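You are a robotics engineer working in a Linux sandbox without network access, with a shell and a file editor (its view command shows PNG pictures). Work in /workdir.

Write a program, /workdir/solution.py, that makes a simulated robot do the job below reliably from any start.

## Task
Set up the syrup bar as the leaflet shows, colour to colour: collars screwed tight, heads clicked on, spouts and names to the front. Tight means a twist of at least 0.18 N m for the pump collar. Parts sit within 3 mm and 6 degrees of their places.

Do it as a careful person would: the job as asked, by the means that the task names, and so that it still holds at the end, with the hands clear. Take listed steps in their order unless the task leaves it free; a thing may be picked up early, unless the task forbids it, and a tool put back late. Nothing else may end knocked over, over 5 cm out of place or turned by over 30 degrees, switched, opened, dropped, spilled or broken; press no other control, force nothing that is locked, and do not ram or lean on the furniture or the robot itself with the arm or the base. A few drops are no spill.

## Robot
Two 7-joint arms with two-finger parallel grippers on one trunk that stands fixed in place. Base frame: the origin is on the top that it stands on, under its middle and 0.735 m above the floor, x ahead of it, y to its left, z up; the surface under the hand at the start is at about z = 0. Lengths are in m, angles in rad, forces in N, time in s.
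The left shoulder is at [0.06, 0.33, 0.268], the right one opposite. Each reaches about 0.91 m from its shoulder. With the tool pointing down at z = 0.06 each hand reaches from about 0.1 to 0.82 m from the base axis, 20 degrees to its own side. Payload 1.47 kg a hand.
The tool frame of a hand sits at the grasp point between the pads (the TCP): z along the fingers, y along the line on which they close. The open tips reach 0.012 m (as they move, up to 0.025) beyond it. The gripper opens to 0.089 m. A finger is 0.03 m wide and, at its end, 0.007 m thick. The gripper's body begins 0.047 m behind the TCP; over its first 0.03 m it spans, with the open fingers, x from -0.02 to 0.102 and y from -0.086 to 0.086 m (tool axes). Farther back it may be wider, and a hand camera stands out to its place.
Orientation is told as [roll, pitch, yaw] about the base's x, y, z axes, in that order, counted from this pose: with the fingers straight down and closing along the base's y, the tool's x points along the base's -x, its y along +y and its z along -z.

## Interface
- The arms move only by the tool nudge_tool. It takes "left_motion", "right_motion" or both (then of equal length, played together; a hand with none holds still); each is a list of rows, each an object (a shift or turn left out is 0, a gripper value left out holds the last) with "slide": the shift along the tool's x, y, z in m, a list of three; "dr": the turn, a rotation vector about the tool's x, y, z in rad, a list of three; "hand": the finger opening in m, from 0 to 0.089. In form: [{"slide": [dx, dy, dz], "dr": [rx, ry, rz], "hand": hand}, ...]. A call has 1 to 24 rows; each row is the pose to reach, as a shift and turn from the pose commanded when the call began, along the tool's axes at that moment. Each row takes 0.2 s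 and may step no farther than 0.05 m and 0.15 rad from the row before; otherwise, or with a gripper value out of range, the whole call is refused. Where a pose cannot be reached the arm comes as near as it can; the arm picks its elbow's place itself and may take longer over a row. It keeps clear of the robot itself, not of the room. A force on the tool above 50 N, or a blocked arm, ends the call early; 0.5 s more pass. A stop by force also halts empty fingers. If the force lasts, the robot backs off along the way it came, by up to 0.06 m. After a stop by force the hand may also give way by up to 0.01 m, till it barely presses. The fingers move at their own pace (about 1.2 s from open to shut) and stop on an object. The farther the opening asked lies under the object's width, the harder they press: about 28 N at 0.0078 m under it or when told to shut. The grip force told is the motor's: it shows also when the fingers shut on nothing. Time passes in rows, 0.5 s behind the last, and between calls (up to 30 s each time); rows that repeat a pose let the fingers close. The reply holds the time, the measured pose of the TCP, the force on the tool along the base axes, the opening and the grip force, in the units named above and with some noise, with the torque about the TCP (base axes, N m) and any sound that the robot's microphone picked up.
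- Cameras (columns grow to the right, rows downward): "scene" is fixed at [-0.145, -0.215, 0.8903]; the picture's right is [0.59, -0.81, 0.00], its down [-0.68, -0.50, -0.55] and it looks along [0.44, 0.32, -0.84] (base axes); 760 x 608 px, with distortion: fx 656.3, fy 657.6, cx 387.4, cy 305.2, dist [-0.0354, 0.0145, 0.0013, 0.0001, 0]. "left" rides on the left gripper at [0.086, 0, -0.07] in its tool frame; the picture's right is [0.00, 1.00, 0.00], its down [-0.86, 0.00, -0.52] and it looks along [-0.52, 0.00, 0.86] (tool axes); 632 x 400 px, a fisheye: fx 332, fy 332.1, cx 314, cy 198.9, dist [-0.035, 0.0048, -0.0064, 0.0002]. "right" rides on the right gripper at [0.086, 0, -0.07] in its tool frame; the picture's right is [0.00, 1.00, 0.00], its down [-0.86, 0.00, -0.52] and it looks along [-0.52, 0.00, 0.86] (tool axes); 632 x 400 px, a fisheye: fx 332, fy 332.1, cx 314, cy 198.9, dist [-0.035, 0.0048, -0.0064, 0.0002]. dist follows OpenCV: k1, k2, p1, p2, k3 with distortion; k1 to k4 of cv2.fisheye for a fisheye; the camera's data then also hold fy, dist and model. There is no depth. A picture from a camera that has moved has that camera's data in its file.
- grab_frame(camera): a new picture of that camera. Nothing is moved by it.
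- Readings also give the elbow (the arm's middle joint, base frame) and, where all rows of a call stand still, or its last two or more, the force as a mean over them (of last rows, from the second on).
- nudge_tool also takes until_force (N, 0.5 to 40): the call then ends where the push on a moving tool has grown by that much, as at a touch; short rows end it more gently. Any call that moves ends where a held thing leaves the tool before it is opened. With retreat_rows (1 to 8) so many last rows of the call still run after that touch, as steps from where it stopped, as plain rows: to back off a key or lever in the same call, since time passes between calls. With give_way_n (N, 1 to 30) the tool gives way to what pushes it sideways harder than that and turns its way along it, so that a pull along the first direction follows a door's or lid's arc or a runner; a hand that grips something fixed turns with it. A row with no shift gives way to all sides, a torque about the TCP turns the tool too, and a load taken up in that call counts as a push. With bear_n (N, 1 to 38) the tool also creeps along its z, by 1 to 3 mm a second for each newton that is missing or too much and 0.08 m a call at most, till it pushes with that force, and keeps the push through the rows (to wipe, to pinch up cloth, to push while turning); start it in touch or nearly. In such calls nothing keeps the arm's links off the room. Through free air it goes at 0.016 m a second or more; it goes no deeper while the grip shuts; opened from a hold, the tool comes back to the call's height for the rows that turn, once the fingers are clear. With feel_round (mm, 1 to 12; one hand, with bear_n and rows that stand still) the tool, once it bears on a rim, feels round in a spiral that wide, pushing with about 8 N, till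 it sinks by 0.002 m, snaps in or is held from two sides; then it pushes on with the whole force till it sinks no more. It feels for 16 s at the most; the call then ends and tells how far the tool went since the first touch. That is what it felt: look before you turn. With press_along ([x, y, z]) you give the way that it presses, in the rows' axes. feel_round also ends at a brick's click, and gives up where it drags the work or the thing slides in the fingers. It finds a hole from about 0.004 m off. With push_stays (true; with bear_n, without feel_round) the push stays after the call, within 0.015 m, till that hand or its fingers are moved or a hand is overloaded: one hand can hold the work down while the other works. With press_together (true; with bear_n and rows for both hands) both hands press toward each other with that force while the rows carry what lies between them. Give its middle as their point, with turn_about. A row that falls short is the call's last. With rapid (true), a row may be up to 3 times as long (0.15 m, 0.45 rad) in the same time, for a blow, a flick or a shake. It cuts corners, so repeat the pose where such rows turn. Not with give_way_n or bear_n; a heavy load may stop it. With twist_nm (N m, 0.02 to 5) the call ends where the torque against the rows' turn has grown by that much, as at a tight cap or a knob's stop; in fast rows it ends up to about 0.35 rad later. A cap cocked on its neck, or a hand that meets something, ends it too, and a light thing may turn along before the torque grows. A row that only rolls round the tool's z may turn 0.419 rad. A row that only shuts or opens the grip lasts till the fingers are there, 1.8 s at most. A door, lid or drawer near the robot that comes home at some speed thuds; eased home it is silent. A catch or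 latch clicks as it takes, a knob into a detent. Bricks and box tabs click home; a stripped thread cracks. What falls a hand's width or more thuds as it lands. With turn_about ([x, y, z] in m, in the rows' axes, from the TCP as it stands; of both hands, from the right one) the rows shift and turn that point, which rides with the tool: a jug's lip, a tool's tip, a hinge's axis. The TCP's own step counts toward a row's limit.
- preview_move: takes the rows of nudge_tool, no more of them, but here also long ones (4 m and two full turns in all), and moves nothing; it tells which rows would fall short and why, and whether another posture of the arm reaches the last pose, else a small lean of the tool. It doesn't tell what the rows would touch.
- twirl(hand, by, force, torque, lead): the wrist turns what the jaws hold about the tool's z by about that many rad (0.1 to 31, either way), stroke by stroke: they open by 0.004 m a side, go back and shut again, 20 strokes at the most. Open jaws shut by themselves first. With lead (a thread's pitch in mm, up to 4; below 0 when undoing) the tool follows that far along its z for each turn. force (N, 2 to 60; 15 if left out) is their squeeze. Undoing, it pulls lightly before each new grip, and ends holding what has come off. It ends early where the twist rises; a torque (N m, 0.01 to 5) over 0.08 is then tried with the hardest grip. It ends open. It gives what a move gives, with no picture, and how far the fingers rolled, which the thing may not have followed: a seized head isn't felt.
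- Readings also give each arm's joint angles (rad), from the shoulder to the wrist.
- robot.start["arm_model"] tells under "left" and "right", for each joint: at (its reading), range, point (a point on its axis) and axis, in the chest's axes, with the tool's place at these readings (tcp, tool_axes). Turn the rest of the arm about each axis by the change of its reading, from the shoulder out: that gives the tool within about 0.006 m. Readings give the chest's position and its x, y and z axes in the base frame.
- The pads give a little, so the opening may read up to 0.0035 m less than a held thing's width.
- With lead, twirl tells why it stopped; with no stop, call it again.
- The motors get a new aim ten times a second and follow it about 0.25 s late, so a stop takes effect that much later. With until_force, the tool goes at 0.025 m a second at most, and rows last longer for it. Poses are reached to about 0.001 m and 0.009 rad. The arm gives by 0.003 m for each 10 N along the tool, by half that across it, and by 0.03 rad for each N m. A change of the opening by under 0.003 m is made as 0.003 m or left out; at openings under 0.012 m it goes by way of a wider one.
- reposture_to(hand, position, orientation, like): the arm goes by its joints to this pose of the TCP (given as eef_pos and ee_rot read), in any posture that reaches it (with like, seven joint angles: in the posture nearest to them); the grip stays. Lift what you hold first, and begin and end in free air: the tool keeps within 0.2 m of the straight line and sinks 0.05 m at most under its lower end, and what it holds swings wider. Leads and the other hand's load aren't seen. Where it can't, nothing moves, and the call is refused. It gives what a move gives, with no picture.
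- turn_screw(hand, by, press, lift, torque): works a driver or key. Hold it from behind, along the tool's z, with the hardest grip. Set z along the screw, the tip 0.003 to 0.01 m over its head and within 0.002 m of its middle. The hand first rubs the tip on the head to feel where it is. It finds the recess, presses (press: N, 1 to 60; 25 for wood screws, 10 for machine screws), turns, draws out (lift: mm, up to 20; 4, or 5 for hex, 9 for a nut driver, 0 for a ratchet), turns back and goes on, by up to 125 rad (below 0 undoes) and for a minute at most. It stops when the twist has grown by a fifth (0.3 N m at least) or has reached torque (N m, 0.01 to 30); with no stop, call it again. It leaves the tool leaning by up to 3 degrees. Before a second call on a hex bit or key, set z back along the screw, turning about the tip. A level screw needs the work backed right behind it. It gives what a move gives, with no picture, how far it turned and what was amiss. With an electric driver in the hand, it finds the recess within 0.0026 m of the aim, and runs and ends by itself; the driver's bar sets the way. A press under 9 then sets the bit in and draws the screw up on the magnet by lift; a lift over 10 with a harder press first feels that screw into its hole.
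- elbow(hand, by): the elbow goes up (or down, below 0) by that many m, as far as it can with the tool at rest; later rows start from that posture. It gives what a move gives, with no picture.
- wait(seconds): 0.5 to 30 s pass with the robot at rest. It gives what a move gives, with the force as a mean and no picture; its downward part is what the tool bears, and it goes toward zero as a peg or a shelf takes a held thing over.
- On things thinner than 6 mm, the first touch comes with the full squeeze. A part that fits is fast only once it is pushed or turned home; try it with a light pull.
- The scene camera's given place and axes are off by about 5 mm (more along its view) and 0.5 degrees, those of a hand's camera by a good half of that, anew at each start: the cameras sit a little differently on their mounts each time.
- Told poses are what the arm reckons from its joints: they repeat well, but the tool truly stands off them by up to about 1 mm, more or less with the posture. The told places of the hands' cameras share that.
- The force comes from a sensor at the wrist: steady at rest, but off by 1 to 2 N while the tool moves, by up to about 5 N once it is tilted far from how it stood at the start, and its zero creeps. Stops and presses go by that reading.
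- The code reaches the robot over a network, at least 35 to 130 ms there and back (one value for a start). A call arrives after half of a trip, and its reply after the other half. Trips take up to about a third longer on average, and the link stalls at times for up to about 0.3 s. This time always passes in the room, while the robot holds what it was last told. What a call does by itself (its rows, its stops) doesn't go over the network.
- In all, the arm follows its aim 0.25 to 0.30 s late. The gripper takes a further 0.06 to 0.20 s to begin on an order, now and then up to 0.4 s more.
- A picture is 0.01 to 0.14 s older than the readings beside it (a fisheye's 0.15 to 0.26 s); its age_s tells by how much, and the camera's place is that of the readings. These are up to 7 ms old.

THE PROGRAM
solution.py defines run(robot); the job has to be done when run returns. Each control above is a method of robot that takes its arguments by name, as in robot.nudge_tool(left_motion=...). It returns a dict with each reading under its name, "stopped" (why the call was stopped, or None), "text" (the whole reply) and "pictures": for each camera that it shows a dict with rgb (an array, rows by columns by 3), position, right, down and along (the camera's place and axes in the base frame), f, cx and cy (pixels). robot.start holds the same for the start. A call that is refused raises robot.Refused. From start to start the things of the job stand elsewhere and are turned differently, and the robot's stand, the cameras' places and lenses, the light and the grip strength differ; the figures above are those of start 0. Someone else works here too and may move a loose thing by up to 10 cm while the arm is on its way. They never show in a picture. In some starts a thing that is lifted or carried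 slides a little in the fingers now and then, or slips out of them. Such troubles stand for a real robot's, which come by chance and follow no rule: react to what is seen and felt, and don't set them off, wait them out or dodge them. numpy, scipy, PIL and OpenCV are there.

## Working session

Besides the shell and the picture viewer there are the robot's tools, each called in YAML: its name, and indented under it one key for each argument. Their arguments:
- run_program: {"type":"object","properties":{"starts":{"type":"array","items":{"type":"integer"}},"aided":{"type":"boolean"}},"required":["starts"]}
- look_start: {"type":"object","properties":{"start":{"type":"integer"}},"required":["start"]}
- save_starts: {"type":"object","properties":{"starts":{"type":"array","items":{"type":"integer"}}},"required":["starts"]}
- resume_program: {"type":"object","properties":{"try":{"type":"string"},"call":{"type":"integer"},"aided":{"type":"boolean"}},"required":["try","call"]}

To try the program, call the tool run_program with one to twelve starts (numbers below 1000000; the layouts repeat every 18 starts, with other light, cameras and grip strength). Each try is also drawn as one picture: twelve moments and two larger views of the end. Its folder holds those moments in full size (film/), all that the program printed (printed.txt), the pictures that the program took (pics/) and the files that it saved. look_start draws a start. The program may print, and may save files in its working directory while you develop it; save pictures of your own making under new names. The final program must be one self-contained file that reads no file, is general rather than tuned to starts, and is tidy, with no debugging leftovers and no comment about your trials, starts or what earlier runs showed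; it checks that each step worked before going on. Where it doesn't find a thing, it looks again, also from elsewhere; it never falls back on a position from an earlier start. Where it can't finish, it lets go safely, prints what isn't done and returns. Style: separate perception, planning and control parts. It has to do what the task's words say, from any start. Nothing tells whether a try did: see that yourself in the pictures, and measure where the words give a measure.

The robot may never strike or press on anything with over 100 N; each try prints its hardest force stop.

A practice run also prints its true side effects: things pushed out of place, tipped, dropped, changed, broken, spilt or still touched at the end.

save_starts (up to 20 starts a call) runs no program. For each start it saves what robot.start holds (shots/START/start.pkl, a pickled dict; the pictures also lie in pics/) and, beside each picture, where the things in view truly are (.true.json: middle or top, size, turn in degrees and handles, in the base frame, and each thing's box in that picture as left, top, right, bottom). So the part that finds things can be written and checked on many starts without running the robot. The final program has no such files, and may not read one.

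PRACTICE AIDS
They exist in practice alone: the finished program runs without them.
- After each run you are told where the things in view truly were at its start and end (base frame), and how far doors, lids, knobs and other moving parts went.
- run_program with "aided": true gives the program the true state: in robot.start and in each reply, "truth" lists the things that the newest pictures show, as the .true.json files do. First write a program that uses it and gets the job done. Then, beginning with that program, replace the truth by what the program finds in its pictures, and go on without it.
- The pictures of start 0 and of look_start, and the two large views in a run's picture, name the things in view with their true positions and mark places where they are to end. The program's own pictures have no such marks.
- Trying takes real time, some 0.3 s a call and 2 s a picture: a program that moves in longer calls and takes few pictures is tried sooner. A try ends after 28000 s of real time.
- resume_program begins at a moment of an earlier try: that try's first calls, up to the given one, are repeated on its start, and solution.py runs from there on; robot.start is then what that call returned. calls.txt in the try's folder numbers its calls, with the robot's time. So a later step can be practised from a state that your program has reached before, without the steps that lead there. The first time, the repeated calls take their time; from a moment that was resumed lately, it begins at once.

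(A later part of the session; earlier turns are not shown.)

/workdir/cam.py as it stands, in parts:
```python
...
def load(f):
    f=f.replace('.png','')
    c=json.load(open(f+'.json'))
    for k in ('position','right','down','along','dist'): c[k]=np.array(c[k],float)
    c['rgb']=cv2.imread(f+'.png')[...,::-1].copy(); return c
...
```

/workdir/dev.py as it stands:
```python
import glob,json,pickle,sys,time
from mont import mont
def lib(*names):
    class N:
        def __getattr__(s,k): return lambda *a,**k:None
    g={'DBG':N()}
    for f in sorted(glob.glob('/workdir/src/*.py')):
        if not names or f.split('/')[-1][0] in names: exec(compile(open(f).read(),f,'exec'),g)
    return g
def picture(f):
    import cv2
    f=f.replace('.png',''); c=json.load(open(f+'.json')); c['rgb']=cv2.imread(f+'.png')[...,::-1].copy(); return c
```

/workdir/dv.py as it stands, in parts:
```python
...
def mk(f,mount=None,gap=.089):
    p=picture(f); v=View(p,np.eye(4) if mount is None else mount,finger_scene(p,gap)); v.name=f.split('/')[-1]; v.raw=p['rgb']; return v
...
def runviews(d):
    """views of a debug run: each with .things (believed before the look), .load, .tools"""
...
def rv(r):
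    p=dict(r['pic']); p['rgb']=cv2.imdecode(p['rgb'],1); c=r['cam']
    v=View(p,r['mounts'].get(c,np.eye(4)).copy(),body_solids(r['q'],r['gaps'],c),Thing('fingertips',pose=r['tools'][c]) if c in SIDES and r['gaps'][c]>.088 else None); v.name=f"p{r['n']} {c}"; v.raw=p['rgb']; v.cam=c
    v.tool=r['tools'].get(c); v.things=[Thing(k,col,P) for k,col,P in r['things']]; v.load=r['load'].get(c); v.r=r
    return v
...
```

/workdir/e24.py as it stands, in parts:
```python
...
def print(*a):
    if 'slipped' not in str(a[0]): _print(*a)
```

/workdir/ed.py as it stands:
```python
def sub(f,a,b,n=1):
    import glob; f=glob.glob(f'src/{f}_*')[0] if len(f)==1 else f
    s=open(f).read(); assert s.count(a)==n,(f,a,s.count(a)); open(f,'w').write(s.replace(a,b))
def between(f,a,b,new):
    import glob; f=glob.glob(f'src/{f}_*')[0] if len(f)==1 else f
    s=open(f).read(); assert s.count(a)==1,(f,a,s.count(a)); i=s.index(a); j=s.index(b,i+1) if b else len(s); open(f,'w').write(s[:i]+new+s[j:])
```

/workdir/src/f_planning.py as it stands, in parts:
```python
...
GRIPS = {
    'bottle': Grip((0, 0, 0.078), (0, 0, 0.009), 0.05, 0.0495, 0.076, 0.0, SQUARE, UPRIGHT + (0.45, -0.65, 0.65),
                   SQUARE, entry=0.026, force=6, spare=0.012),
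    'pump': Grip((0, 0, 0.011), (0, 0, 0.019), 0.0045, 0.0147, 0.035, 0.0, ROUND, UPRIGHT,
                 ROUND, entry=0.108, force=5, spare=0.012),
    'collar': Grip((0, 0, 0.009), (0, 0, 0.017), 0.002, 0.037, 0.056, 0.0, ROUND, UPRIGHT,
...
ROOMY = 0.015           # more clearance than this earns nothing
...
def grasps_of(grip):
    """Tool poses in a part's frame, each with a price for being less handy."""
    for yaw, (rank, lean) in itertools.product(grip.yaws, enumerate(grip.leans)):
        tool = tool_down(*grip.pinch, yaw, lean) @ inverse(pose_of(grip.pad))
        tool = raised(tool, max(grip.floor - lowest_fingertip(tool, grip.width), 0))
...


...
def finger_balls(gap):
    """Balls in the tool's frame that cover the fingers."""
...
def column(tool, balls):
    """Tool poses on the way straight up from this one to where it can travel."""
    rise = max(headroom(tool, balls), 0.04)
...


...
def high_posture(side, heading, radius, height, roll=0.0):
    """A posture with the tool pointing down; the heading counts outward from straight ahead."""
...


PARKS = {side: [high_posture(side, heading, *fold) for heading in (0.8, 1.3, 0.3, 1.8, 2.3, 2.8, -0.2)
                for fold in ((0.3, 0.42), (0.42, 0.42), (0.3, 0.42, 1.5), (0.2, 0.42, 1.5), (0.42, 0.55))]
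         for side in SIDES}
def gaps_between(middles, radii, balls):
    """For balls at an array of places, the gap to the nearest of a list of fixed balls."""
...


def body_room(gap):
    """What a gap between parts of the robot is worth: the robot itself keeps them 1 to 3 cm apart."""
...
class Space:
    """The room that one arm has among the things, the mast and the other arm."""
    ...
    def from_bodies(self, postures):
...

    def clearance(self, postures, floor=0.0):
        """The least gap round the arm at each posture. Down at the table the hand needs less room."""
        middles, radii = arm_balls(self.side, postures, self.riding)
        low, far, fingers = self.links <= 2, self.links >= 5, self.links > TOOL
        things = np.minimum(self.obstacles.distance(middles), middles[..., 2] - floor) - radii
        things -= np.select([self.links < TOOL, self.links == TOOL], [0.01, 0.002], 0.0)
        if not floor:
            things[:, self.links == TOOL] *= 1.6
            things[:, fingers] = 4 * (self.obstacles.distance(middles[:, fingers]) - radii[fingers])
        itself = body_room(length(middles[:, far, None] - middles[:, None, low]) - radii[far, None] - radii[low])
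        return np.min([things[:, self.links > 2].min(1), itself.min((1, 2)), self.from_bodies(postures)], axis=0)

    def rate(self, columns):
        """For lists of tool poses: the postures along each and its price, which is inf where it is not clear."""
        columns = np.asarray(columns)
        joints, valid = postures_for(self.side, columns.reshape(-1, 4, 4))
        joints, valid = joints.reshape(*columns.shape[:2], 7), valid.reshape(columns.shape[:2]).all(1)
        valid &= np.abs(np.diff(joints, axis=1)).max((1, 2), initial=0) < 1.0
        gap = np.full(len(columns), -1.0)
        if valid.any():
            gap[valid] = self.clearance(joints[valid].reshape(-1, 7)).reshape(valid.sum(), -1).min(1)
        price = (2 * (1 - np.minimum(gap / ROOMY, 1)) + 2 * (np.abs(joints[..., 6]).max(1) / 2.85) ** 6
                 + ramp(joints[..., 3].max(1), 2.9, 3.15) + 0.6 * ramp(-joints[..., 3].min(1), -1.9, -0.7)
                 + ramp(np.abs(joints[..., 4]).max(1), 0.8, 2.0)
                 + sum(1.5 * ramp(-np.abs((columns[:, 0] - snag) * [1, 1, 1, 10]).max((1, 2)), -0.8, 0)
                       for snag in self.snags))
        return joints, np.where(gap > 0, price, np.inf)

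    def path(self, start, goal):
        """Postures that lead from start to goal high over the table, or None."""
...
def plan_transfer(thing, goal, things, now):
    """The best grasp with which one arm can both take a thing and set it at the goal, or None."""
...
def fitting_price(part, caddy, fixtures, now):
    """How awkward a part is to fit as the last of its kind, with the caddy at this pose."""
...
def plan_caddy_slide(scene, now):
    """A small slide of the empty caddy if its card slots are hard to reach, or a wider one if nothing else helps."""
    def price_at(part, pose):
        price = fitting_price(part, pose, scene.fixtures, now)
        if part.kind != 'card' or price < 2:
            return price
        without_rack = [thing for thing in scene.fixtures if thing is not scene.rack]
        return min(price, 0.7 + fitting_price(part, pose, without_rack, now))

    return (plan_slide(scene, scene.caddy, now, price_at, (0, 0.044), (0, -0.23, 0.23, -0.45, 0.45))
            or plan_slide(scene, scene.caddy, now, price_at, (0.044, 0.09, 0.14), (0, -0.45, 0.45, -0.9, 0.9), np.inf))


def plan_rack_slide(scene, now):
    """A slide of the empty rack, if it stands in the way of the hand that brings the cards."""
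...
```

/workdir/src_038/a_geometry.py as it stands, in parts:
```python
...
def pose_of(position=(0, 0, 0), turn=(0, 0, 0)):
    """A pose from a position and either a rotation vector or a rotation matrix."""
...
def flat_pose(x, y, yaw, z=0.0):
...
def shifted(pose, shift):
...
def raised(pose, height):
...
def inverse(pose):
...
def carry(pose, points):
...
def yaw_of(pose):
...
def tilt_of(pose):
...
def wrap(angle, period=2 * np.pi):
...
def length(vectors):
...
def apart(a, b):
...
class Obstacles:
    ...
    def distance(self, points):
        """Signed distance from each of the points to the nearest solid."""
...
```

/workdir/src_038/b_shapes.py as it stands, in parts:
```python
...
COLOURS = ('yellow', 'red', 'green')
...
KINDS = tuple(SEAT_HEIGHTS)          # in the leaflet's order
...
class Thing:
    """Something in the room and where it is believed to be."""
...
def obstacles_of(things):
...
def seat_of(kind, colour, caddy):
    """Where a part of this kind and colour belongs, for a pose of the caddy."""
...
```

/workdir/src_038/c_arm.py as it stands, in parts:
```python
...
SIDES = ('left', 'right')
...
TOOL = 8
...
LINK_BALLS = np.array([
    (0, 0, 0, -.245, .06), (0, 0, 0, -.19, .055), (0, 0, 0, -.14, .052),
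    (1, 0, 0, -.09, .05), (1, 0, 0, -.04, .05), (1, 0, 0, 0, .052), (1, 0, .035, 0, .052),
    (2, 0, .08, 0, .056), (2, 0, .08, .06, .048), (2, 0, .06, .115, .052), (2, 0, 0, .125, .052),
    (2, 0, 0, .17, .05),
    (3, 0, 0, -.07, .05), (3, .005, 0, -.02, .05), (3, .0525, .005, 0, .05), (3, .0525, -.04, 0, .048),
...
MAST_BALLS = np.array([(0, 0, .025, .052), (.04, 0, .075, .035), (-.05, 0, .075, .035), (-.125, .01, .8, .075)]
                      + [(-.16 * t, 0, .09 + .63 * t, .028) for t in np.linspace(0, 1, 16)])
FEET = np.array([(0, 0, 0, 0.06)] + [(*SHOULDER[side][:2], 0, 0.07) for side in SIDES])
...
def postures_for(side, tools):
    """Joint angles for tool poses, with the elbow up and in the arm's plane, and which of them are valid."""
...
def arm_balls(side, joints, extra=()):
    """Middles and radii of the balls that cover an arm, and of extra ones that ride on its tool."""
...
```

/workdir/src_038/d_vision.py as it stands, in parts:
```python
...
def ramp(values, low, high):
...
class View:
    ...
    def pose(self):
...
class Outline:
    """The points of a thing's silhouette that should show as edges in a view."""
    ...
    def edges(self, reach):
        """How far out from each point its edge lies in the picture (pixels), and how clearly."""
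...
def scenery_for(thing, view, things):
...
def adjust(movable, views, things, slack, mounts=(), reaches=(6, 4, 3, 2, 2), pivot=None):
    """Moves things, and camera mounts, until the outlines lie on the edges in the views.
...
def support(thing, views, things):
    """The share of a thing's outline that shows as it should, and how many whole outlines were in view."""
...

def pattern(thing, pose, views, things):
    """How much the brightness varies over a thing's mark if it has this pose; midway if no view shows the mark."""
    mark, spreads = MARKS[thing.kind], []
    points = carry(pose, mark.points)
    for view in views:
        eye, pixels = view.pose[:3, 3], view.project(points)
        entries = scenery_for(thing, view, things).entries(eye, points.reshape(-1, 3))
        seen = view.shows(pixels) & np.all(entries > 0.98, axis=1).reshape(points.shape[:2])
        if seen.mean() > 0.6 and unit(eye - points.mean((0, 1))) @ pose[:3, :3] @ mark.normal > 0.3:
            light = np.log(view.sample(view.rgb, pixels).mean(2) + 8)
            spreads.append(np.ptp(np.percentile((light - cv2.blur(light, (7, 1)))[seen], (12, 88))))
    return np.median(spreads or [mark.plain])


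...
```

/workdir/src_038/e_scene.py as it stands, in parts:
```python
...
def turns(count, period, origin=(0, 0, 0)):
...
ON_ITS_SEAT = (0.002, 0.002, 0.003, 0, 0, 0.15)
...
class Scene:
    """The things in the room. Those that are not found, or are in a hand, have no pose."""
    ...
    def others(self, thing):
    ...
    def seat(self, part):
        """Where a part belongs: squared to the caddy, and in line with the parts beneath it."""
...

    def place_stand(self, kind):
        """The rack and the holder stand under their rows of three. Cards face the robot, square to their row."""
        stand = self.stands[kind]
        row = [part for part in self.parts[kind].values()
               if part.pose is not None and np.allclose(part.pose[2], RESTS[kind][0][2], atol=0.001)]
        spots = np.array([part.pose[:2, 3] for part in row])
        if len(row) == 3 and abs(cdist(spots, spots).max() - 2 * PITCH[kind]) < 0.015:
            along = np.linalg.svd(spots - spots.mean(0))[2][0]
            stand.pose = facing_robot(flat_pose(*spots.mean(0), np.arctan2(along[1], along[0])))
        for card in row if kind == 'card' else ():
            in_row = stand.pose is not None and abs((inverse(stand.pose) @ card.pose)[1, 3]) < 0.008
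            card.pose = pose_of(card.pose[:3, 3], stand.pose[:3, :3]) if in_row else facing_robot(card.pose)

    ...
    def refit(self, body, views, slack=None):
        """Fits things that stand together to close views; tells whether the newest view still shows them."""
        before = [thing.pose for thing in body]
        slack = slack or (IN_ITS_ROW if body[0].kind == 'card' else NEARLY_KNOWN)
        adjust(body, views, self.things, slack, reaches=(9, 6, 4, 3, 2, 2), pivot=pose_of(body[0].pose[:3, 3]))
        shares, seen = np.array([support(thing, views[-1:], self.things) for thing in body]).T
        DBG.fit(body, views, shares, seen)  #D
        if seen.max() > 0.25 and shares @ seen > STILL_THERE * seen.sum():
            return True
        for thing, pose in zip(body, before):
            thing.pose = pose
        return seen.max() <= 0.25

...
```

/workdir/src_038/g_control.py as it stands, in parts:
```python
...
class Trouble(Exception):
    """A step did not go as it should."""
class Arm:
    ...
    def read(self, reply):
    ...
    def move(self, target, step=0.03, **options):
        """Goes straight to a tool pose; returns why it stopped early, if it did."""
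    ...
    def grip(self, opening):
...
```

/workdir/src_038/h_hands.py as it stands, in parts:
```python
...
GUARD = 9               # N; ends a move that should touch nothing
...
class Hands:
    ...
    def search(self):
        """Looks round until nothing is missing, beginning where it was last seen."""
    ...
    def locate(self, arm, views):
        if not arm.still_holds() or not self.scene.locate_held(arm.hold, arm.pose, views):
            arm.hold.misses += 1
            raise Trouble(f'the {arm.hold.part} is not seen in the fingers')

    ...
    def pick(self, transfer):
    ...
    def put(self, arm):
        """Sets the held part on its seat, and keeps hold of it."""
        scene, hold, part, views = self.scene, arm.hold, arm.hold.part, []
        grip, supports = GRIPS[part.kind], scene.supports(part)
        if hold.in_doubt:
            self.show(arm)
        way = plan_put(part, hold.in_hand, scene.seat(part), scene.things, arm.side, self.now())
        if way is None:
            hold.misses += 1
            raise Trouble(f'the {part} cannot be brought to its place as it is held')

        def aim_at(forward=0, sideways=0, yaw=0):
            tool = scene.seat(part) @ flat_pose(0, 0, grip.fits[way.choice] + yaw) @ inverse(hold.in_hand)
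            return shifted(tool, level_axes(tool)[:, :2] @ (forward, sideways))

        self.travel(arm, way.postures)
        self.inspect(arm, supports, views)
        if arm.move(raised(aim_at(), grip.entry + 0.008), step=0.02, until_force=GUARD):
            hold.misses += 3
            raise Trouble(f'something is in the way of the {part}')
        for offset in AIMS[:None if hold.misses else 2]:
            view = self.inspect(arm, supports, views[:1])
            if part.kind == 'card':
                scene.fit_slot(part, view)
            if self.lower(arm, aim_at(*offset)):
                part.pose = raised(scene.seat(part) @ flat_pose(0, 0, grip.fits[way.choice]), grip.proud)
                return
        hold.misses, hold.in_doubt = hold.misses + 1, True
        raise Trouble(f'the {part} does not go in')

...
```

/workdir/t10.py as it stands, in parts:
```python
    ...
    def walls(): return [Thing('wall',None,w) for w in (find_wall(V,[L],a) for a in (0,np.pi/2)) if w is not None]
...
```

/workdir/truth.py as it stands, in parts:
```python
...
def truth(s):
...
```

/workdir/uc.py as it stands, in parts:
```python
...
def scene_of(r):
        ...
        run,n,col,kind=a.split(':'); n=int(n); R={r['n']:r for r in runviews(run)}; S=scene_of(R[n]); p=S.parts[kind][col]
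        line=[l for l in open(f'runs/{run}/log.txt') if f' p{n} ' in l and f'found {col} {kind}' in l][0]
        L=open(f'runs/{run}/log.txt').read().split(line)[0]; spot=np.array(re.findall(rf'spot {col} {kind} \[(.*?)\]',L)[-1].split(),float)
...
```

View /workdir/v/a.png

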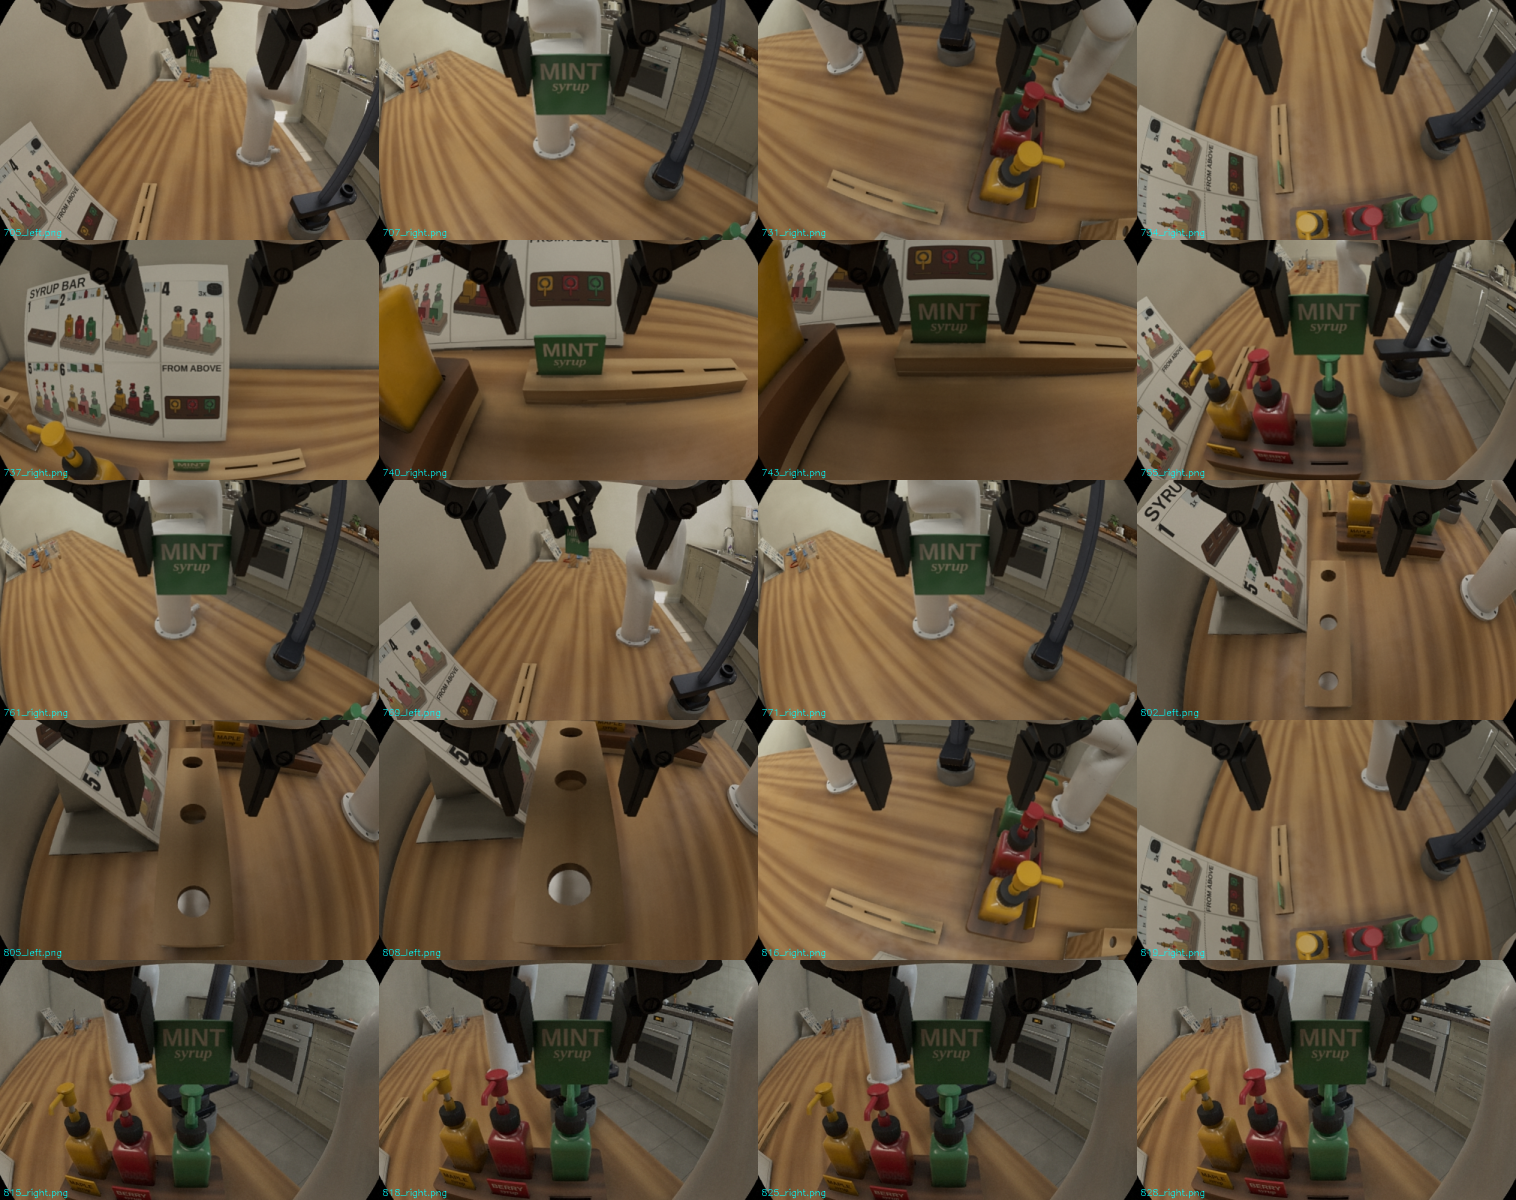

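```bash
cd /workdir; cat > x.py <<'E'
from dv import *
def tool_of(f):
    v=mk(f); c=np.sqrt(1-.5155**2)
    return v.told@inverse(pose_of((.086,0,-.07),np.column_stack([[0,1,0],[-c,0,-.5155],[-.5155,0,c]])))
for n in (815,818):
    T=tool_of(f'runs/038_start221/pics/{n}_right.png'); q,ok=postures_for('right',[T]); m,r=arm_balls('right',q[0],finger_balls(.052))
    B=np.column_stack(arm_balls('left',np.zeros(7)))[:6]; g=gaps_between(m,r,B); k=np.argsort(g)[:4]
    print(n,T[:3,3].round(3).tolist(),T[:3,2],q,ok,[(int(i),int(LINK_BALLS[min(i,len(LINK_BALLS)-1),0]),round(g[i]*1000),m[i].round(2).tolist()) for i in k],gaps_between(m,r,MAST_BALLS).min())
ROOM=pickle.load(open('room.pkl','rb')); now={s:PARKS[s][0] for s in SIDES}
for name,C in (('221',flat_pose(.177,.111,np.radians(146))),('223',flat_pose(.262,.155,np.radians(175)))):
    things=[Thing('caddy',None,C)]+[Thing(k,c,seat_of(k,c,C)) for k in KINDS[:-1] for c in COLOURS]
    for side in SIDES:
        out=[]
        for lean in np.arange(-.25,-.85,-.05):
            g=next(grasps_of(GRIPS['card']._replace(leans=(lean,))))[0]; T=seat_of('card','green',C)@g; f=finger_balls(.064)
            q,ok=postures_for(side,column(T,f)); sp=Space(side,things,f)
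            out.append(f'{lean:.2f}:{sp.clearance(q).min()*1000:.0f}/{sp.from_bodies(q).min()*1000:.0f}' if ok.all() else '-')
        print(name,side,*out)
E
python3 x.py; grep -h "meet the robot" runs/0*/log.txt | wc -l; grep -l "meet the robot" runs/0*/log.txt; cat mockx_tele.py; cat mockx_jitter.py
```

```text
815 [0.14, 0.201, 0.278] [-0.29 -0.44 -0.85] [[1.32 0.86 0.   0.64 0.21 2.17 0.4 ]] [ True] [(58, 8, 36, [0.1, 0.26, 0.32]), (59, 8, 42, [0.12, 0.25, 0.33]), (57, 8, 42, [0.11, 0.24, 0.31]), (36, 8, 54, [0.13, 0.25, 0.33])] 0.13359028737748446
818 [0.139, 0.2, 0.259] [-0.29 -0.44 -0.85] [[1.33 0.8  0.   0.79 0.2  2.07 0.38]] [ True] [(58, 8, 28, [0.1, 0.26, 0.3]), (59, 8, 33, [0.12, 0.25, 0.31]), (57, 8, 36, [0.11, 0.24, 0.29]), (36, 8, 46, [0.13, 0.25, 0.31])] 0.13717345479169585
221 left - - - - - - - - - - - -
221 right -0.25:-15/8 -0.30:-10/7 -0.35:-3/6 -0.40:5/5 -0.45:4/4 -0.50:3/3 -0.55:2/2 -0.60:1/1 - - - -
223 left - - - - - - - - - - - -
223 right -0.25:-15/23 -0.30:-10/20 -0.35:-3/19 -0.40:5/17 -0.45:13/16 - - - - - - -
70
runs/027_start1/log.txt
runs/037_start61/log.txt
SEED=int(os.environ.get('SEED',0)); _survey=Hands.survey
def survey2(j):
    _survey(j); S=j.scene; rng=np.random.default_rng(SEED*100+j.robot.n); msg=''
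    for t in [S.caddy]+list(rng.permutation([t for t in S.loose if t.kind in('bottle','collar','head')])[:3]):
        ob=obstacles_of(S.others(t)); C=np.vstack([s.corners for s in t.solids]); lo,hi=C.min(0),C.max(0)
        rim=np.array(list(itertools.product(np.linspace(lo[0],hi[0],15),np.linspace(lo[1],hi[1],9),[.003,.012])))
        for _ in range(300):
            a=rng.uniform(0,7); d=rng.uniform(.05,.1); P=shifted(t.pose,(d*np.cos(a),d*np.sin(a),0)); w=carry(P,rim)
            if ob.distance(w).min()>.025 and gaps_between(w,0,FEET).min()>.03 and P[0,3]>.1: t.pose=P; msg+=f' {t} {P[:2,3]}'; break
    j.robot.prices.append('') if 0 else 0; j.robot.warn.append(msg)
Hands.survey=survey2
def truth(n,t=truth):
    T=t(n); rng=np.random.default_rng(int(time.time()*1000)%99999); rng.shuffle(T)
    for o in T:
        if 'caddy' in o['name']: o['centre']=list(o['centre']+rng.normal(size=3)*[.004,.004,0]); o['yaw']+=rng.normal()
    return T
```

```bash
cd /workdir; grep -H "not where it was: caddy" runs/0*/log.txt | sed 's/  */ /g' | cut -c1-60; cat > x.py <<'E'
from ed import *
P='src/f_planning.py'
sub(P,"""        gap = np.full(len(columns), -1.0)
        if valid.any():
            gap[valid] = self.clearance(joints[valid].reshape(-1, 7)).reshape(valid.sum(), -1).min(1)
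        price = (2 * (1 - np.minimum(gap / ROOMY, 1)) + 2 * (np.abs(joints[..., 6]).max(1) / 2.85) ** 6
                 + ramp(joints[..., 3].max(1), 2.9, 3.15) + 0.6 * ramp(-joints[..., 3].min(1), -1.9, -0.7)
""","""        gap, body_gap = np.full((2, len(columns)), -1.0)
        if valid.any():
            gap[valid], body_gap[valid] = (room(joints[valid].reshape(-1, 7)).reshape(valid.sum(), -1).min(1)
                                           for room in (self.clearance, self.from_bodies))
        price = (2 * ramp(gap, ROOMY, 0) + 3 * ramp(body_gap, 0.012, 0.004)
                 + 2 * (np.abs(joints[..., 6]).max(1) / 2.85) ** 6 + ramp(joints[..., 3].max(1), 2.9, 3.15)
                 + np.interp(joints[..., 3].min(1), (0.6, 1.0, 1.9), (1.8, 0.45, 0))
""")
sub(P,"""    \"\"\"A small slide of the empty caddy if its card slots are hard to reach, or a wider one if nothing else helps.\"\"\"""",
"""    \"\"\"A small slide of the empty caddy if its card slots are hard to reach, or a wider one if that is not enough.\"\"\"""")
sub(P,"(0, -0.45, 0.45, -0.9, 0.9), np.inf))","(0, -0.45, 0.45, -0.9, 0.9), 3.3))")
sub('h',"""            hold.misses += 1
            raise Trouble(f'the {part} cannot be brought""","""            hold.misses, hold.grip = hold.misses + 1, hold.grip._replace(fits=())
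            raise Trouble(f'the {part} cannot be brought""")
sub('h',"""        if arm.move(raised(aim_at(), grip.entry + 0.008), step=0.02, until_force=GUARD):
""","""        above = raised(aim_at(), grip.entry + 0.008)
        if arm.move(above, step=0.02, until_force=GUARD) or apart(arm.pose, above) > 0.008:
""")
E
python3 x.py
cat > cs.py <<'E'
"""caddy slide statistics: cs.py seed0 seed1 layouts... (seed 0 = no teleport)"""
from dv import *
from truth import truth
ROOM=pickle.load(open('room.pkl','rb')); now={h:high_posture(h,0,.3,.4) for h in SIDES}
def scene(n,seed):
    S=Scene(); cols=list(COLOURS)
    for t in map(from_truth,truth(n)): (S.caddy if t.kind=='caddy' else S.parts[t.kind][t.colour or cols.pop()]).pose=t.pose
    S.place_stand('pump'); S.place_stand('card'); S.leaflet.pose=ROOM[n][0]
    for w,p in zip(S.walls.values(),ROOM[n][1:]): w.pose=p
    if seed:
        rng=np.random.default_rng(seed*100+n); t=S.caddy; ob=obstacles_of(S.others(t)); lo,hi=t.corners.min(0),t.corners.max(0)
        rim=np.array(list(itertools.product(np.linspace(lo[0],hi[0],15),np.linspace(lo[1],hi[1],9),[.003,.012])))
        for _ in range(300):
            a=rng.uniform(0,7); d=rng.uniform(.04,.1); P=shifted(t.pose,(d*np.cos(a),d*np.sin(a),0))@flat_pose(0,0,rng.uniform(-.5,.5)); w=carry(P,rim)
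            if ob.distance(w).min()>.015 and gaps_between(w,0,FEET).min()>.02 and P[0,3]>.1: t.pose=P; break
    return S
for n in map(int,sys.argv[3:]):
  for seed in range(int(sys.argv[1]),int(sys.argv[2])):
    S=scene(n,seed); t0=time.process_time(); P0=S.caddy.pose; msg=''
    for _ in range(3):
        s=plan_caddy_slide(S,now)
        if not s: break
        S.homes.setdefault(S.caddy,S.caddy.pose); S.caddy.pose=s[1]; msg+=f' C{apart(P0,s[1])*100:.0f}/{np.degrees(yaw_of(inverse(P0)@s[1])):.0f}'
    worst=max((fitting_price(p,S.caddy.pose,S.fixtures,now),p.kind) for p in S.loose[1:] if p.kind!='card')
    for k in KINDS[:-1]:
        for c in COLOURS: S.parts[k][c].pose=seat_of(k,c,S.caddy.pose)
    for _ in range(3):
        s=plan_rack_slide(S,now)
        if not s: break
        S.homes.setdefault(S.rack,S.rack.pose); S.rack.pose=s[1]; msg+=' R'
    out=[]
    for c in S.parts['card'].values():
        t=plan_transfer(c,S.seat(c),S.things,now)
        if not t: out.append((99,'NONE')); continue
        sp=Space(t.pick.side,S.others(c),finger_balls(.064)); f=lambda q:f'{sp.clearance(q).min()*1000:.0f}/{min(sp.from_bodies(q).min()*1000,99):.0f}/{q[:,3].min():.1f}'
        out.append((t.price,f'{t.pick.side[0]} {t.price:.1f} pick {f(t.pick.postures)} put {f(t.put.postures)}'))
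    print(n,seed,msg,'|',max(out)[1],'|',f'{worst[1]} {worst[0]:.1f}' if worst[0]>2.5 else '',f'cpu {time.process_time()-t0:.0f}',flush=True)
E
cat > cs.sh <<'E'
cd /workdir; export OMP_NUM_THREADS=1 OPENBLAS_NUM_THREADS=1; python3 cs.py $1 $2 0 1 2 3 4 5 6 8 9 > /tmp/a.txt 2>&1 &  python3 cs.py $1 $2 7 10 11 12 13 14 15 16 17 > /tmp/b.txt 2>&1; wait; cat /tmp/a.txt /tmp/b.txt
E
bash cs.sh 0 1
```

```text
runs/018_start108/log.txt: 133 p18 TROUBLE <run_path>.Troubl
runs/022_start151/log.txt: 108 p15 TROUBLE <run_path>.Troubl
runs/028_start193/log.txt: 1596 p176 TROUBLE <run_path>.Trou
runs/037_start53/log.txt: 111 p15 TROUBLE <run_path>.Trouble
0 0  C4/0 | l 2.0 pick 52/99/2.3 put 13/93/2.7 |  cpu 16
1 0  | r 2.2 pick 46/99/2.6 put 31/35/1.8 |  cpu 6
2 0  R | r 1.4 pick 50/99/2.5 put 31/60/1.3 |  cpu 16
3 0  | r 1.4 pick 49/99/2.6 put 31/51/1.6 |  cpu 6
4 0  C4/13 | r 1.2 pick 48/99/2.6 put 17/24/1.6 |  cpu 26
5 0  C0/-26 R | l 2.4 pick 12/99/1.9 put 23/99/2.6 |  cpu 65
6 0  | r 1.4 pick 49/99/2.6 put 31/63/1.8 |  cpu 6
8 0  | l 0.4 pick 43/83/2.4 put 31/99/1.9 |  cpu 7
9 0  | l 0.4 pick 50/81/1.3 put 31/75/2.3 |  cpu 7
7 0  C4/-26 R | l 3.2 pick 48/90/2.4 put 6/92/2.7 |  cpu 40
10 0  R | l 0.8 pick 49/99/2.1 put 31/66/2.6 |  cpu 13
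11 0  C0/-26 R | l 0.3 pick 51/99/2.2 put 29/99/2.5 |  cpu 28
12 0  | r 1.2 pick 44/99/2.7 put 31/39/1.9 |  cpu 7
13 0  | l 0.7 pick 50/61/1.1 put 31/99/1.5 | collar 4.9 cpu 7
14 0  C4/-0 | l 0.4 pick 39/99/2.1 put 21/99/2.4 |  cpu 17
15 0  | l 0.5 pick 49/99/2.3 put 31/99/2.1 |  cpu 6
16 0  | r 1.2 pick 42/99/2.7 put 31/54/1.9 |  cpu 6
17 0  C0/-13 | l 0.7 pick 47/99/2.2 put 30/98/2.6 |  cpu 19
```

```bash
cd /workdir; n=$(grep -n "not where it was: caddy" runs/028_start193/log.txt | head -1 | cut -d: -f1); ./lg 028_start193 $((n-3)) $((n+2)); cat > x.py <<'E'
from ed import *
P='src/f_planning.py'
sub(P,'''    def clearance(self, postures, floor=0.0):''','''    def from_robot(self, postures):
        middles, radii = arm_balls(self.side, postures, self.riding)
        low, far = self.links <= 2, self.links >= 5
        itself = body_room(length(middles[:, far, None] - middles[:, None, low]) - radii[far, None] - radii[low])
        return np.minimum(itself.min((1, 2)), self.from_bodies(postures))

    def clearance(self, postures, floor=0.0):''')
sub(P,"""        low, far, fingers = self.links <= 2, self.links >= 5, self.links > TOOL
""","""        fingers = self.links > TOOL
""")
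sub(P,"""        itself = body_room(length(middles[:, far, None] - middles[:, None, low]) - radii[far, None] - radii[low])
        return np.min([things[:, self.links > 2].min(1), itself.min((1, 2)), self.from_bodies(postures)], axis=0)
""","""        return np.minimum(things[:, self.links > 2].min(1), self.from_robot(postures))
""")
sub(P,"for room in (self.clearance, self.from_bodies))","for room in (self.clearance, self.from_robot))")
E
python3 x.py; sed -i 's/sp.from_bodies/sp.from_robot/' cs.py; bash cs.sh 0 1
```

```text
 1594 p175 down 16.3 True red card l [324.8 -16.9 92.1] F [-1. -1.2 -0.1] gap 0.0521
 1596 p176 held red card 0.94/0.00 [323.3 -5.9 47.2] 8.1 0.4 err [-0.6 -0.8 0.2] true 7.0 3 inh [ 3.7 -0.9 31.3]
 1596 p176 fit caddy 0.15/0.57 [321.9 57.8 -0. ] 20.3 0.0 err [ 1.9 19.8 -0. ] true 9.0 0
 1596 p176 TROUBLE not where it was: caddy
 1606 p176 MOVED red name card [0.43, 0.314, 0.336] -> [0.271, 0.548, 0.389] 135.0 31
 1624 p178 MOVED red name card [0.271, 0.548, 0.389] -> [0.387, 0.336, 0.32] 95.0 31
0 0  C4/0 | l 2.0 pick 52/84/2.3 put 13/13/2.7 |  cpu 17
1 0  | r 2.2 pick 46/46/2.6 put 31/35/1.8 |  cpu 7
2 0  R | r 1.4 pick 50/69/2.5 put 31/60/1.3 |  cpu 16
3 0  | r 1.4 pick 49/52/2.6 put 31/51/1.6 |  cpu 6
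4 0  C4/13 | r 1.2 pick 48/53/2.6 put 17/24/1.6 |  cpu 27
5 0  C0/-26 R | l 2.4 pick 12/99/1.9 put 23/23/2.6 |  cpu 64
6 0  | r 1.4 pick 49/49/2.6 put 31/63/1.8 |  cpu 6
8 0  | l 0.4 pick 43/73/2.4 put 31/96/1.9 |  cpu 7
9 0  | l 0.4 pick 50/81/1.3 put 31/64/2.3 |  cpu 7
7 0  C4/-13 C4/-52 R | l 0.8 pick 28/76/2.3 put 17/38/2.5 |  cpu 49
10 0  R | l 0.8 pick 49/91/2.1 put 31/31/2.6 |  cpu 14
11 0  C0/-26 R | l 0.3 pick 51/87/2.2 put 29/39/2.5 |  cpu 31
12 0  | r 1.2 pick 44/44/2.7 put 31/39/1.9 |  cpu 7
13 0  | l 0.7 pick 50/61/1.1 put 31/99/1.5 | collar 4.9 cpu 7
14 0  C4/-0 | l 0.4 pick 39/91/2.1 put 21/53/2.4 |  cpu 17
15 0  | l 0.5 pick 49/79/2.3 put 31/83/2.1 |  cpu 6
16 0  | r 1.2 pick 42/42/2.7 put 31/54/1.9 |  cpu 6
17 0  C0/-13 | l 0.7 pick 47/89/2.2 put 30/30/2.6 |  cpu 19
```

```bash
cd /workdir; cat > x2.py <<'E'
from uc import *
def evid(head,views,things,poses):
    sc=[scenery_for(head,v,things) for v in views]
    return np.array([sum(Outline(head,p,v,s).edges(3)[1].sum() for v,s in zip(views,sc)) for p in poses])
A=np.arange(120)*3
for run in [f'037_start{k}' for k in (48,49,50,51,53,55,56,58)]:
    R={r['n']:r for r in runviews(run)}; out=[]
    J=[(int(l.split()[1][1:]),l.split()[-2]) for l in open(f'runs/{run}/log.txt') if 'verify' in l and l.strip().endswith('head')]+[(max(R),c) for c in COLOURS]
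    for n,c in J:
        S=scene_of(R[n]); h=S.parts['head'][c]; v=rv(R[n]); S.refit([h],[v],ON_ITS_SEAT); t=time.time()
        e=evid(h,[v],S.things,[h.pose@t for t in turns(120,2*np.pi)]); far=np.abs(wrap(np.radians(A)))>.15
        out.append(f"{c[0]}{np.degrees(wrap(np.radians(A[e.argmax()]))):.0f}:{e[0]-np.median(e):.0f}/{e[far].max()-np.median(e):.0f}")
    print(run,*out,round(time.time()-t,2))
E
python3 x2.py
```

```text
037_start48 y0:24/8 y0:25/7 r0:37/8 r0:38/7 g0:39/9 g0:34/9 y3:21/4 r0:14/8 g0:25/7 0.22
037_start49 r0:29/7 r0:20/5 g0:43/12 g0:49/11 y0:28/6 y0:33/8 y3:21/7 r0:16/8 g0:22/4 0.22
037_start50 y0:23/9 y0:23/9 r0:29/7 r0:31/7 g0:27/8 g0:19/9 y0:21/7 r0:18/8 g0:29/4 0.21
037_start51 r0:36/9 r0:35/10 g0:30/8 g0:34/11 y0:25/7 y0:32/6 y0:24/5 r0:17/9 g0:26/8 0.22
037_start53 y0:27/8 y0:27/10 r0:37/8 r0:36/7 g0:35/8 g0:37/8 y0:27/4 r0:17/7 g3:23/4 0.21
037_start55 r0:36/8 r0:31/9 g0:34/5 g0:36/7 y0:19/6 y0:28/6 y0:19/4 r0:16/8 g0:27/3 0.21Traceback (most recent call last):
  File "/workdir/x2.py", line 11, in <module>
    e=evid(h,[v],S.things,[h.pose@t for t in turns(120,2*np.pi)]); far=np.abs(wrap(np.radians(A)))>.15
  File "/workdir/x2.py", line 4, in evid
    return np.array([sum(Outline(head,p,v,s).edges(3)[1].sum() for v,s in zip(views,sc)) for p in poses])
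                     ~~~^^^^^^^^^^^^^^^^^^^^^^^^^^^^^^^^^^^^^^^^^^^^^^^^^^^^^^^^^^^^^^^^
  File "/workdir/x2.py", line 4, in <genexpr>
    return np.array([sum(Outline(head,p,v,s).edges(3)[1].sum() for v,s in zip(views,sc)) for p in poses])
                         ~~~~~~~~~~~~~~~~~~~~~~~~~^^^
  File "/workdir/src/d_vision.py", line 165, in edges
    colours = sum(self.view.sample(self.view.rgb, line + k * tangents) for k in (-1, 0, 1)) / 3
              ~~~^^^^^^^^^^^^^^^^^^^^^^^^^^^^^^^^^^^^^^^^^^^^^^^^^^^^^^^^^^^^^^^^^^^^^^^^^^
  File "/workdir/src/d_vision.py", line 165, in <genexpr>
    colours = sum(self.view.sample(self.view.rgb, line + k * tangents) for k in (-1, 0, 1)) / 3
                  ~~~~~~~~~~~~~~~~^^^^^^^^^^^^^^^^^^^^^^^^^^^^^^^^^^^^
  File "/workdir/src/d_vision.py", line 93, in sample
    return cv2.remap(image, pixels.astype(np.float32), None, cv2.INTER_LINEAR, borderMode=cv2.BORDER_REPLICATE)
           ~~~~~~~~~^^^^^^^^^^^^^^^^^^^^^^^^^^^^^^^^^^^^^^^^^^^^^^^^^^^^^^^^^^^^^^^^^^^^^^^^^^^^^^^^^^^^^^^^^^^
cv2.error: OpenCV(4.12.0) /io/opencv/modules/imgproc/src/imgwarp.cpp:1703: error: (-215:Assertion failed) !_map1.empty() in function 'remap'
```

```bash
cd /workdir; cat > x.py <<'E'
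from ed import *
sub('d','''def pattern(thing, pose, views, things):''','''def evidence(thing, poses, view, things):
    """For each pose, how many points of the outline speak for it, less those that speak against it."""
    scenery = scenery_for(thing, view, things)
    outlines = (Outline(thing, pose, view, scenery) for pose in poses)
    return np.array([np.sum(outline.edges(3)[1] - 0.25) if len(outline.points) else 0 for outline in outlines])


def pattern(thing, pose, views, things):''')
sub('e','''    def place_stand(self, kind):''','''    def read_spout(self, head, view):
        """Looks all round a head for its spout."""
        poses = [head.pose @ turn for turn in turns(120, 2 * np.pi)]
        head.pose = poses[evidence(head, poses, view, self.things).argmax()]

    def place_stand(self, kind):''')
sub('e','''        shares, seen = np.array([support(thing, views[-1:]''','''        if body[0].kind == 'head' and tilt_of(body[0].pose) < 0.1:
            self.read_spout(body[0], views[-1])
            adjust(body, views, self.things, slack, pivot=pose_of(body[0].pose[:3, 3]))
        shares, seen = np.array([support(thing, views[-1:]''')
E
python3 x.py; cat > x2.py <<'E'
from uc import *
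rng=np.random.default_rng(0); E=[]
for run in [f'037_start{k}' for k in (48,49,50,51,52,53,55,56,58,59)]+[f'028_start{k}' for k in range(180,192)]:
    if not os.path.exists(f'runs/{run}/log.txt'): continue
    R={r['n']:r for r in runviews(run)}; out=[]; L=open(f'runs/{run}/log.txt').read().split('\n')
    J=[(int(l.split()[1][1:]),l.split()[3],'v' if 'verify' in L[i+1] else 'f') for i,l in enumerate(L) if re.search(r' fit \w+ head',l)]
    for n,c,kind in J:
        S=scene_of(R[n]); h=S.parts['head'][c]; v=rv(R[n]); tr=[o for o in R[n]['truth'] if o['name']==f'{c} pump head']
        if h.pose is None or tilt_of(h.pose)>.1 or not tr: continue
        a=rng.choice([0,1,1])*rng.uniform(-1,1); h.pose=h.pose@flat_pose(0,0,a)
        ok=S.refit([h],[v],ON_ITS_SEAT if kind=='v' else None); e=np.degrees(wrap(yaw_of(h.pose)-np.radians(tr[0]['yaw']))); E.append((kind if h.pose[2,3]>.1 else 't',e))
        if abs(e)>3 or not ok: out.append(f'{n}{c[0]}{kind} {np.degrees(a):.0f}>{e:.0f} {ok} {support(h,[v],S.things)[1]:.2f}')
    print(run,*out)
for k in 'vft': x=np.array([e for kk,e in E if kk==k]); print(k,len(x),np.percentile(np.abs(x),(50,90,99,100)))
E
python3 x2.py
```

```text
037_start48
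037_start49 129yf -13>5 True 1.00 151gf 8>53 True 0.25
037_start50
037_start51
037_start52
037_start53
037_start55
037_start56 136gf -47>-58 False 1.00
037_start58
037_start59
028_start180
028_start181
028_start182
028_start184
028_start185
028_start187
028_start188
028_start190
028_start191
v 112 [0.38 0.84 1.13 1.17]
f 51 [0.48 0.98 1.28 1.34]
t 194 [ 0.36  0.91  7.98 57.94]
```

```bash
cd /workdir && ls && wc -l src/*.py && diff -r src src_038 | head -200
```

```text
base.py
build.py
cal.py
cam.py
cases.pkl
cs.py
cs.sh
dbg.py
dev.py
dv.py
e1.py
e10.py
e11.py
e12.py
e13.py
e14.py
e15.py
e16.py
e17.py
e18.py
e19.py
e2.py
e20.py
e21.py
e22.py
e23.py
e24.py
e3.py
e4.py
e5.py
e6.py
e7.py
e8.py
e9.py
ed.py
exp1.py
exp2.py
fl.py
hd.pkl
hd.py
heads.pkl
ih.py
ih.sh
ih2.py
k0.py
kin.py
lg
lint.py
mall.sh
mkroom.py
mock.py
mockx_fall.py
mockx_jitter.py
mockx_tele.py
mont.py
ov.py
pics
room.pkl
rs.py
runs
sh0.py
sh1.py
shots
solution.py
solution_030.txt
solution_038.txt
spheres.py
src
src_018
src_019
src_023
src_028pre
src_030
src_030pre
src_038
src_038pre
st1.py
start0
sv.py
t1.py
t10.py
t11.py
t2.py
t3.py
t4.py
t5.py
t6.py
t7.py
t8.py
t9.py
tries.py
truth.py
uc.py
v
x.py
x2.py
   166 src/a_geometry.py
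   126 src/b_shapes.py
   136 src/c_arm.py
   364 src/d_vision.py
   294 src/e_scene.py
   424 src/f_planning.py
   132 src/fa_rescue.py
   155 src/g_control.py
   405 src/h_hands.py
   196 src/i_job.py
  2398 total
diff -r src/d_vision.py src_038/d_vision.py
243,249d242
< def evidence(thing, poses, view, things):
<     """For each pose, how many points of the outline speak for it, less those that speak against it."""
<     scenery = scenery_for(thing, view, things)
<     outlines = (Outline(thing, pose, view, scenery) for pose in poses)
<     return np.array([np.sum(outline.edges(3)[1] - 0.25) if len(outline.points) else 0 for outline in outlines])
< 
< 
diff -r src/e_scene.py src_038/e_scene.py
174,178d173
<     def read_spout(self, head, view):
<         """Looks all round a head for its spout."""
<         poses = [head.pose @ turn for turn in turns(120, 2 * np.pi)]
<         head.pose = poses[evidence(head, poses, view, self.things).argmax()]
< 
207,209d201
<         if body[0].kind == 'head' and tilt_of(body[0].pose) < 0.1:
<             self.read_spout(body[0], views[-1])
<             adjust(body, views, self.things, slack, pivot=pose_of(body[0].pose[:3, 3]))
diff -r src/f_planning.py src_038/f_planning.py
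183,188d182
<     def from_robot(self, postures):
<         middles, radii = arm_balls(self.side, postures, self.riding)
<         low, far = self.links <= 2, self.links >= 5
<         itself = body_room(length(middles[:, far, None] - middles[:, None, low]) - radii[far, None] - radii[low])
<         return np.minimum(itself.min((1, 2)), self.from_bodies(postures))
< 
192c186
<         fingers = self.links > TOOL
---
>         low, far, fingers = self.links <= 2, self.links >= 5, self.links > TOOL
198c192,193
<         return np.minimum(things[:, self.links > 2].min(1), self.from_robot(postures))
---
>         itself = body_room(length(middles[:, far, None] - middles[:, None, low]) - radii[far, None] - radii[low])
>         return np.min([things[:, self.links > 2].min(1), itself.min((1, 2)), self.from_bodies(postures)], axis=0)
206c201
<         gap, body_gap = np.full((2, len(columns)), -1.0)
---
>         gap = np.full(len(columns), -1.0)
208,212c203,205
<             gap[valid], body_gap[valid] = (room(joints[valid].reshape(-1, 7)).reshape(valid.sum(), -1).min(1)
<                                            for room in (self.clearance, self.from_robot))
<         price = (2 * ramp(gap, ROOMY, 0) + 3 * ramp(body_gap, 0.012, 0.004)
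<                  + 2 * (np.abs(joints[..., 6]).max(1) / 2.85) ** 6 + ramp(joints[..., 3].max(1), 2.9, 3.15)
<                  + np.interp(joints[..., 3].min(1), (0.6, 1.0, 1.9), (1.8, 0.45, 0))
---
>             gap[valid] = self.clearance(joints[valid].reshape(-1, 7)).reshape(valid.sum(), -1).min(1)
>         price = (2 * (1 - np.minimum(gap / ROOMY, 1)) + 2 * (np.abs(joints[..., 6]).max(1) / 2.85) ** 6
>                  + ramp(joints[..., 3].max(1), 2.9, 3.15) + 0.6 * ramp(-joints[..., 3].min(1), -1.9, -0.7)
400c393
<     """A small slide of the empty caddy if its card slots are hard to reach, or a wider one if that is not enough."""
---
>     """A small slide of the empty caddy if its card slots are hard to reach, or a wider one if nothing else helps."""
409c402
<             or plan_slide(scene, scene.caddy, now, price_at, (0.044, 0.09, 0.14), (0, -0.45, 0.45, -0.9, 0.9), 3.3))
---
>             or plan_slide(scene, scene.caddy, now, price_at, (0.044, 0.09, 0.14), (0, -0.45, 0.45, -0.9, 0.9), np.inf))
diff -r src/h_hands.py src_038/h_hands.py
299c299
<             hold.misses, hold.grip = hold.misses + 1, hold.grip._replace(fits=())
---
>             hold.misses += 1
308,309c308
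<         above = raised(aim_at(), grip.entry + 0.008)
<         if arm.move(above, step=0.02, until_force=GUARD) or apart(arm.pose, above) > 0.008:
---
>         if arm.move(raised(aim_at(), grip.entry + 0.008), step=0.02, until_force=GUARD):
```

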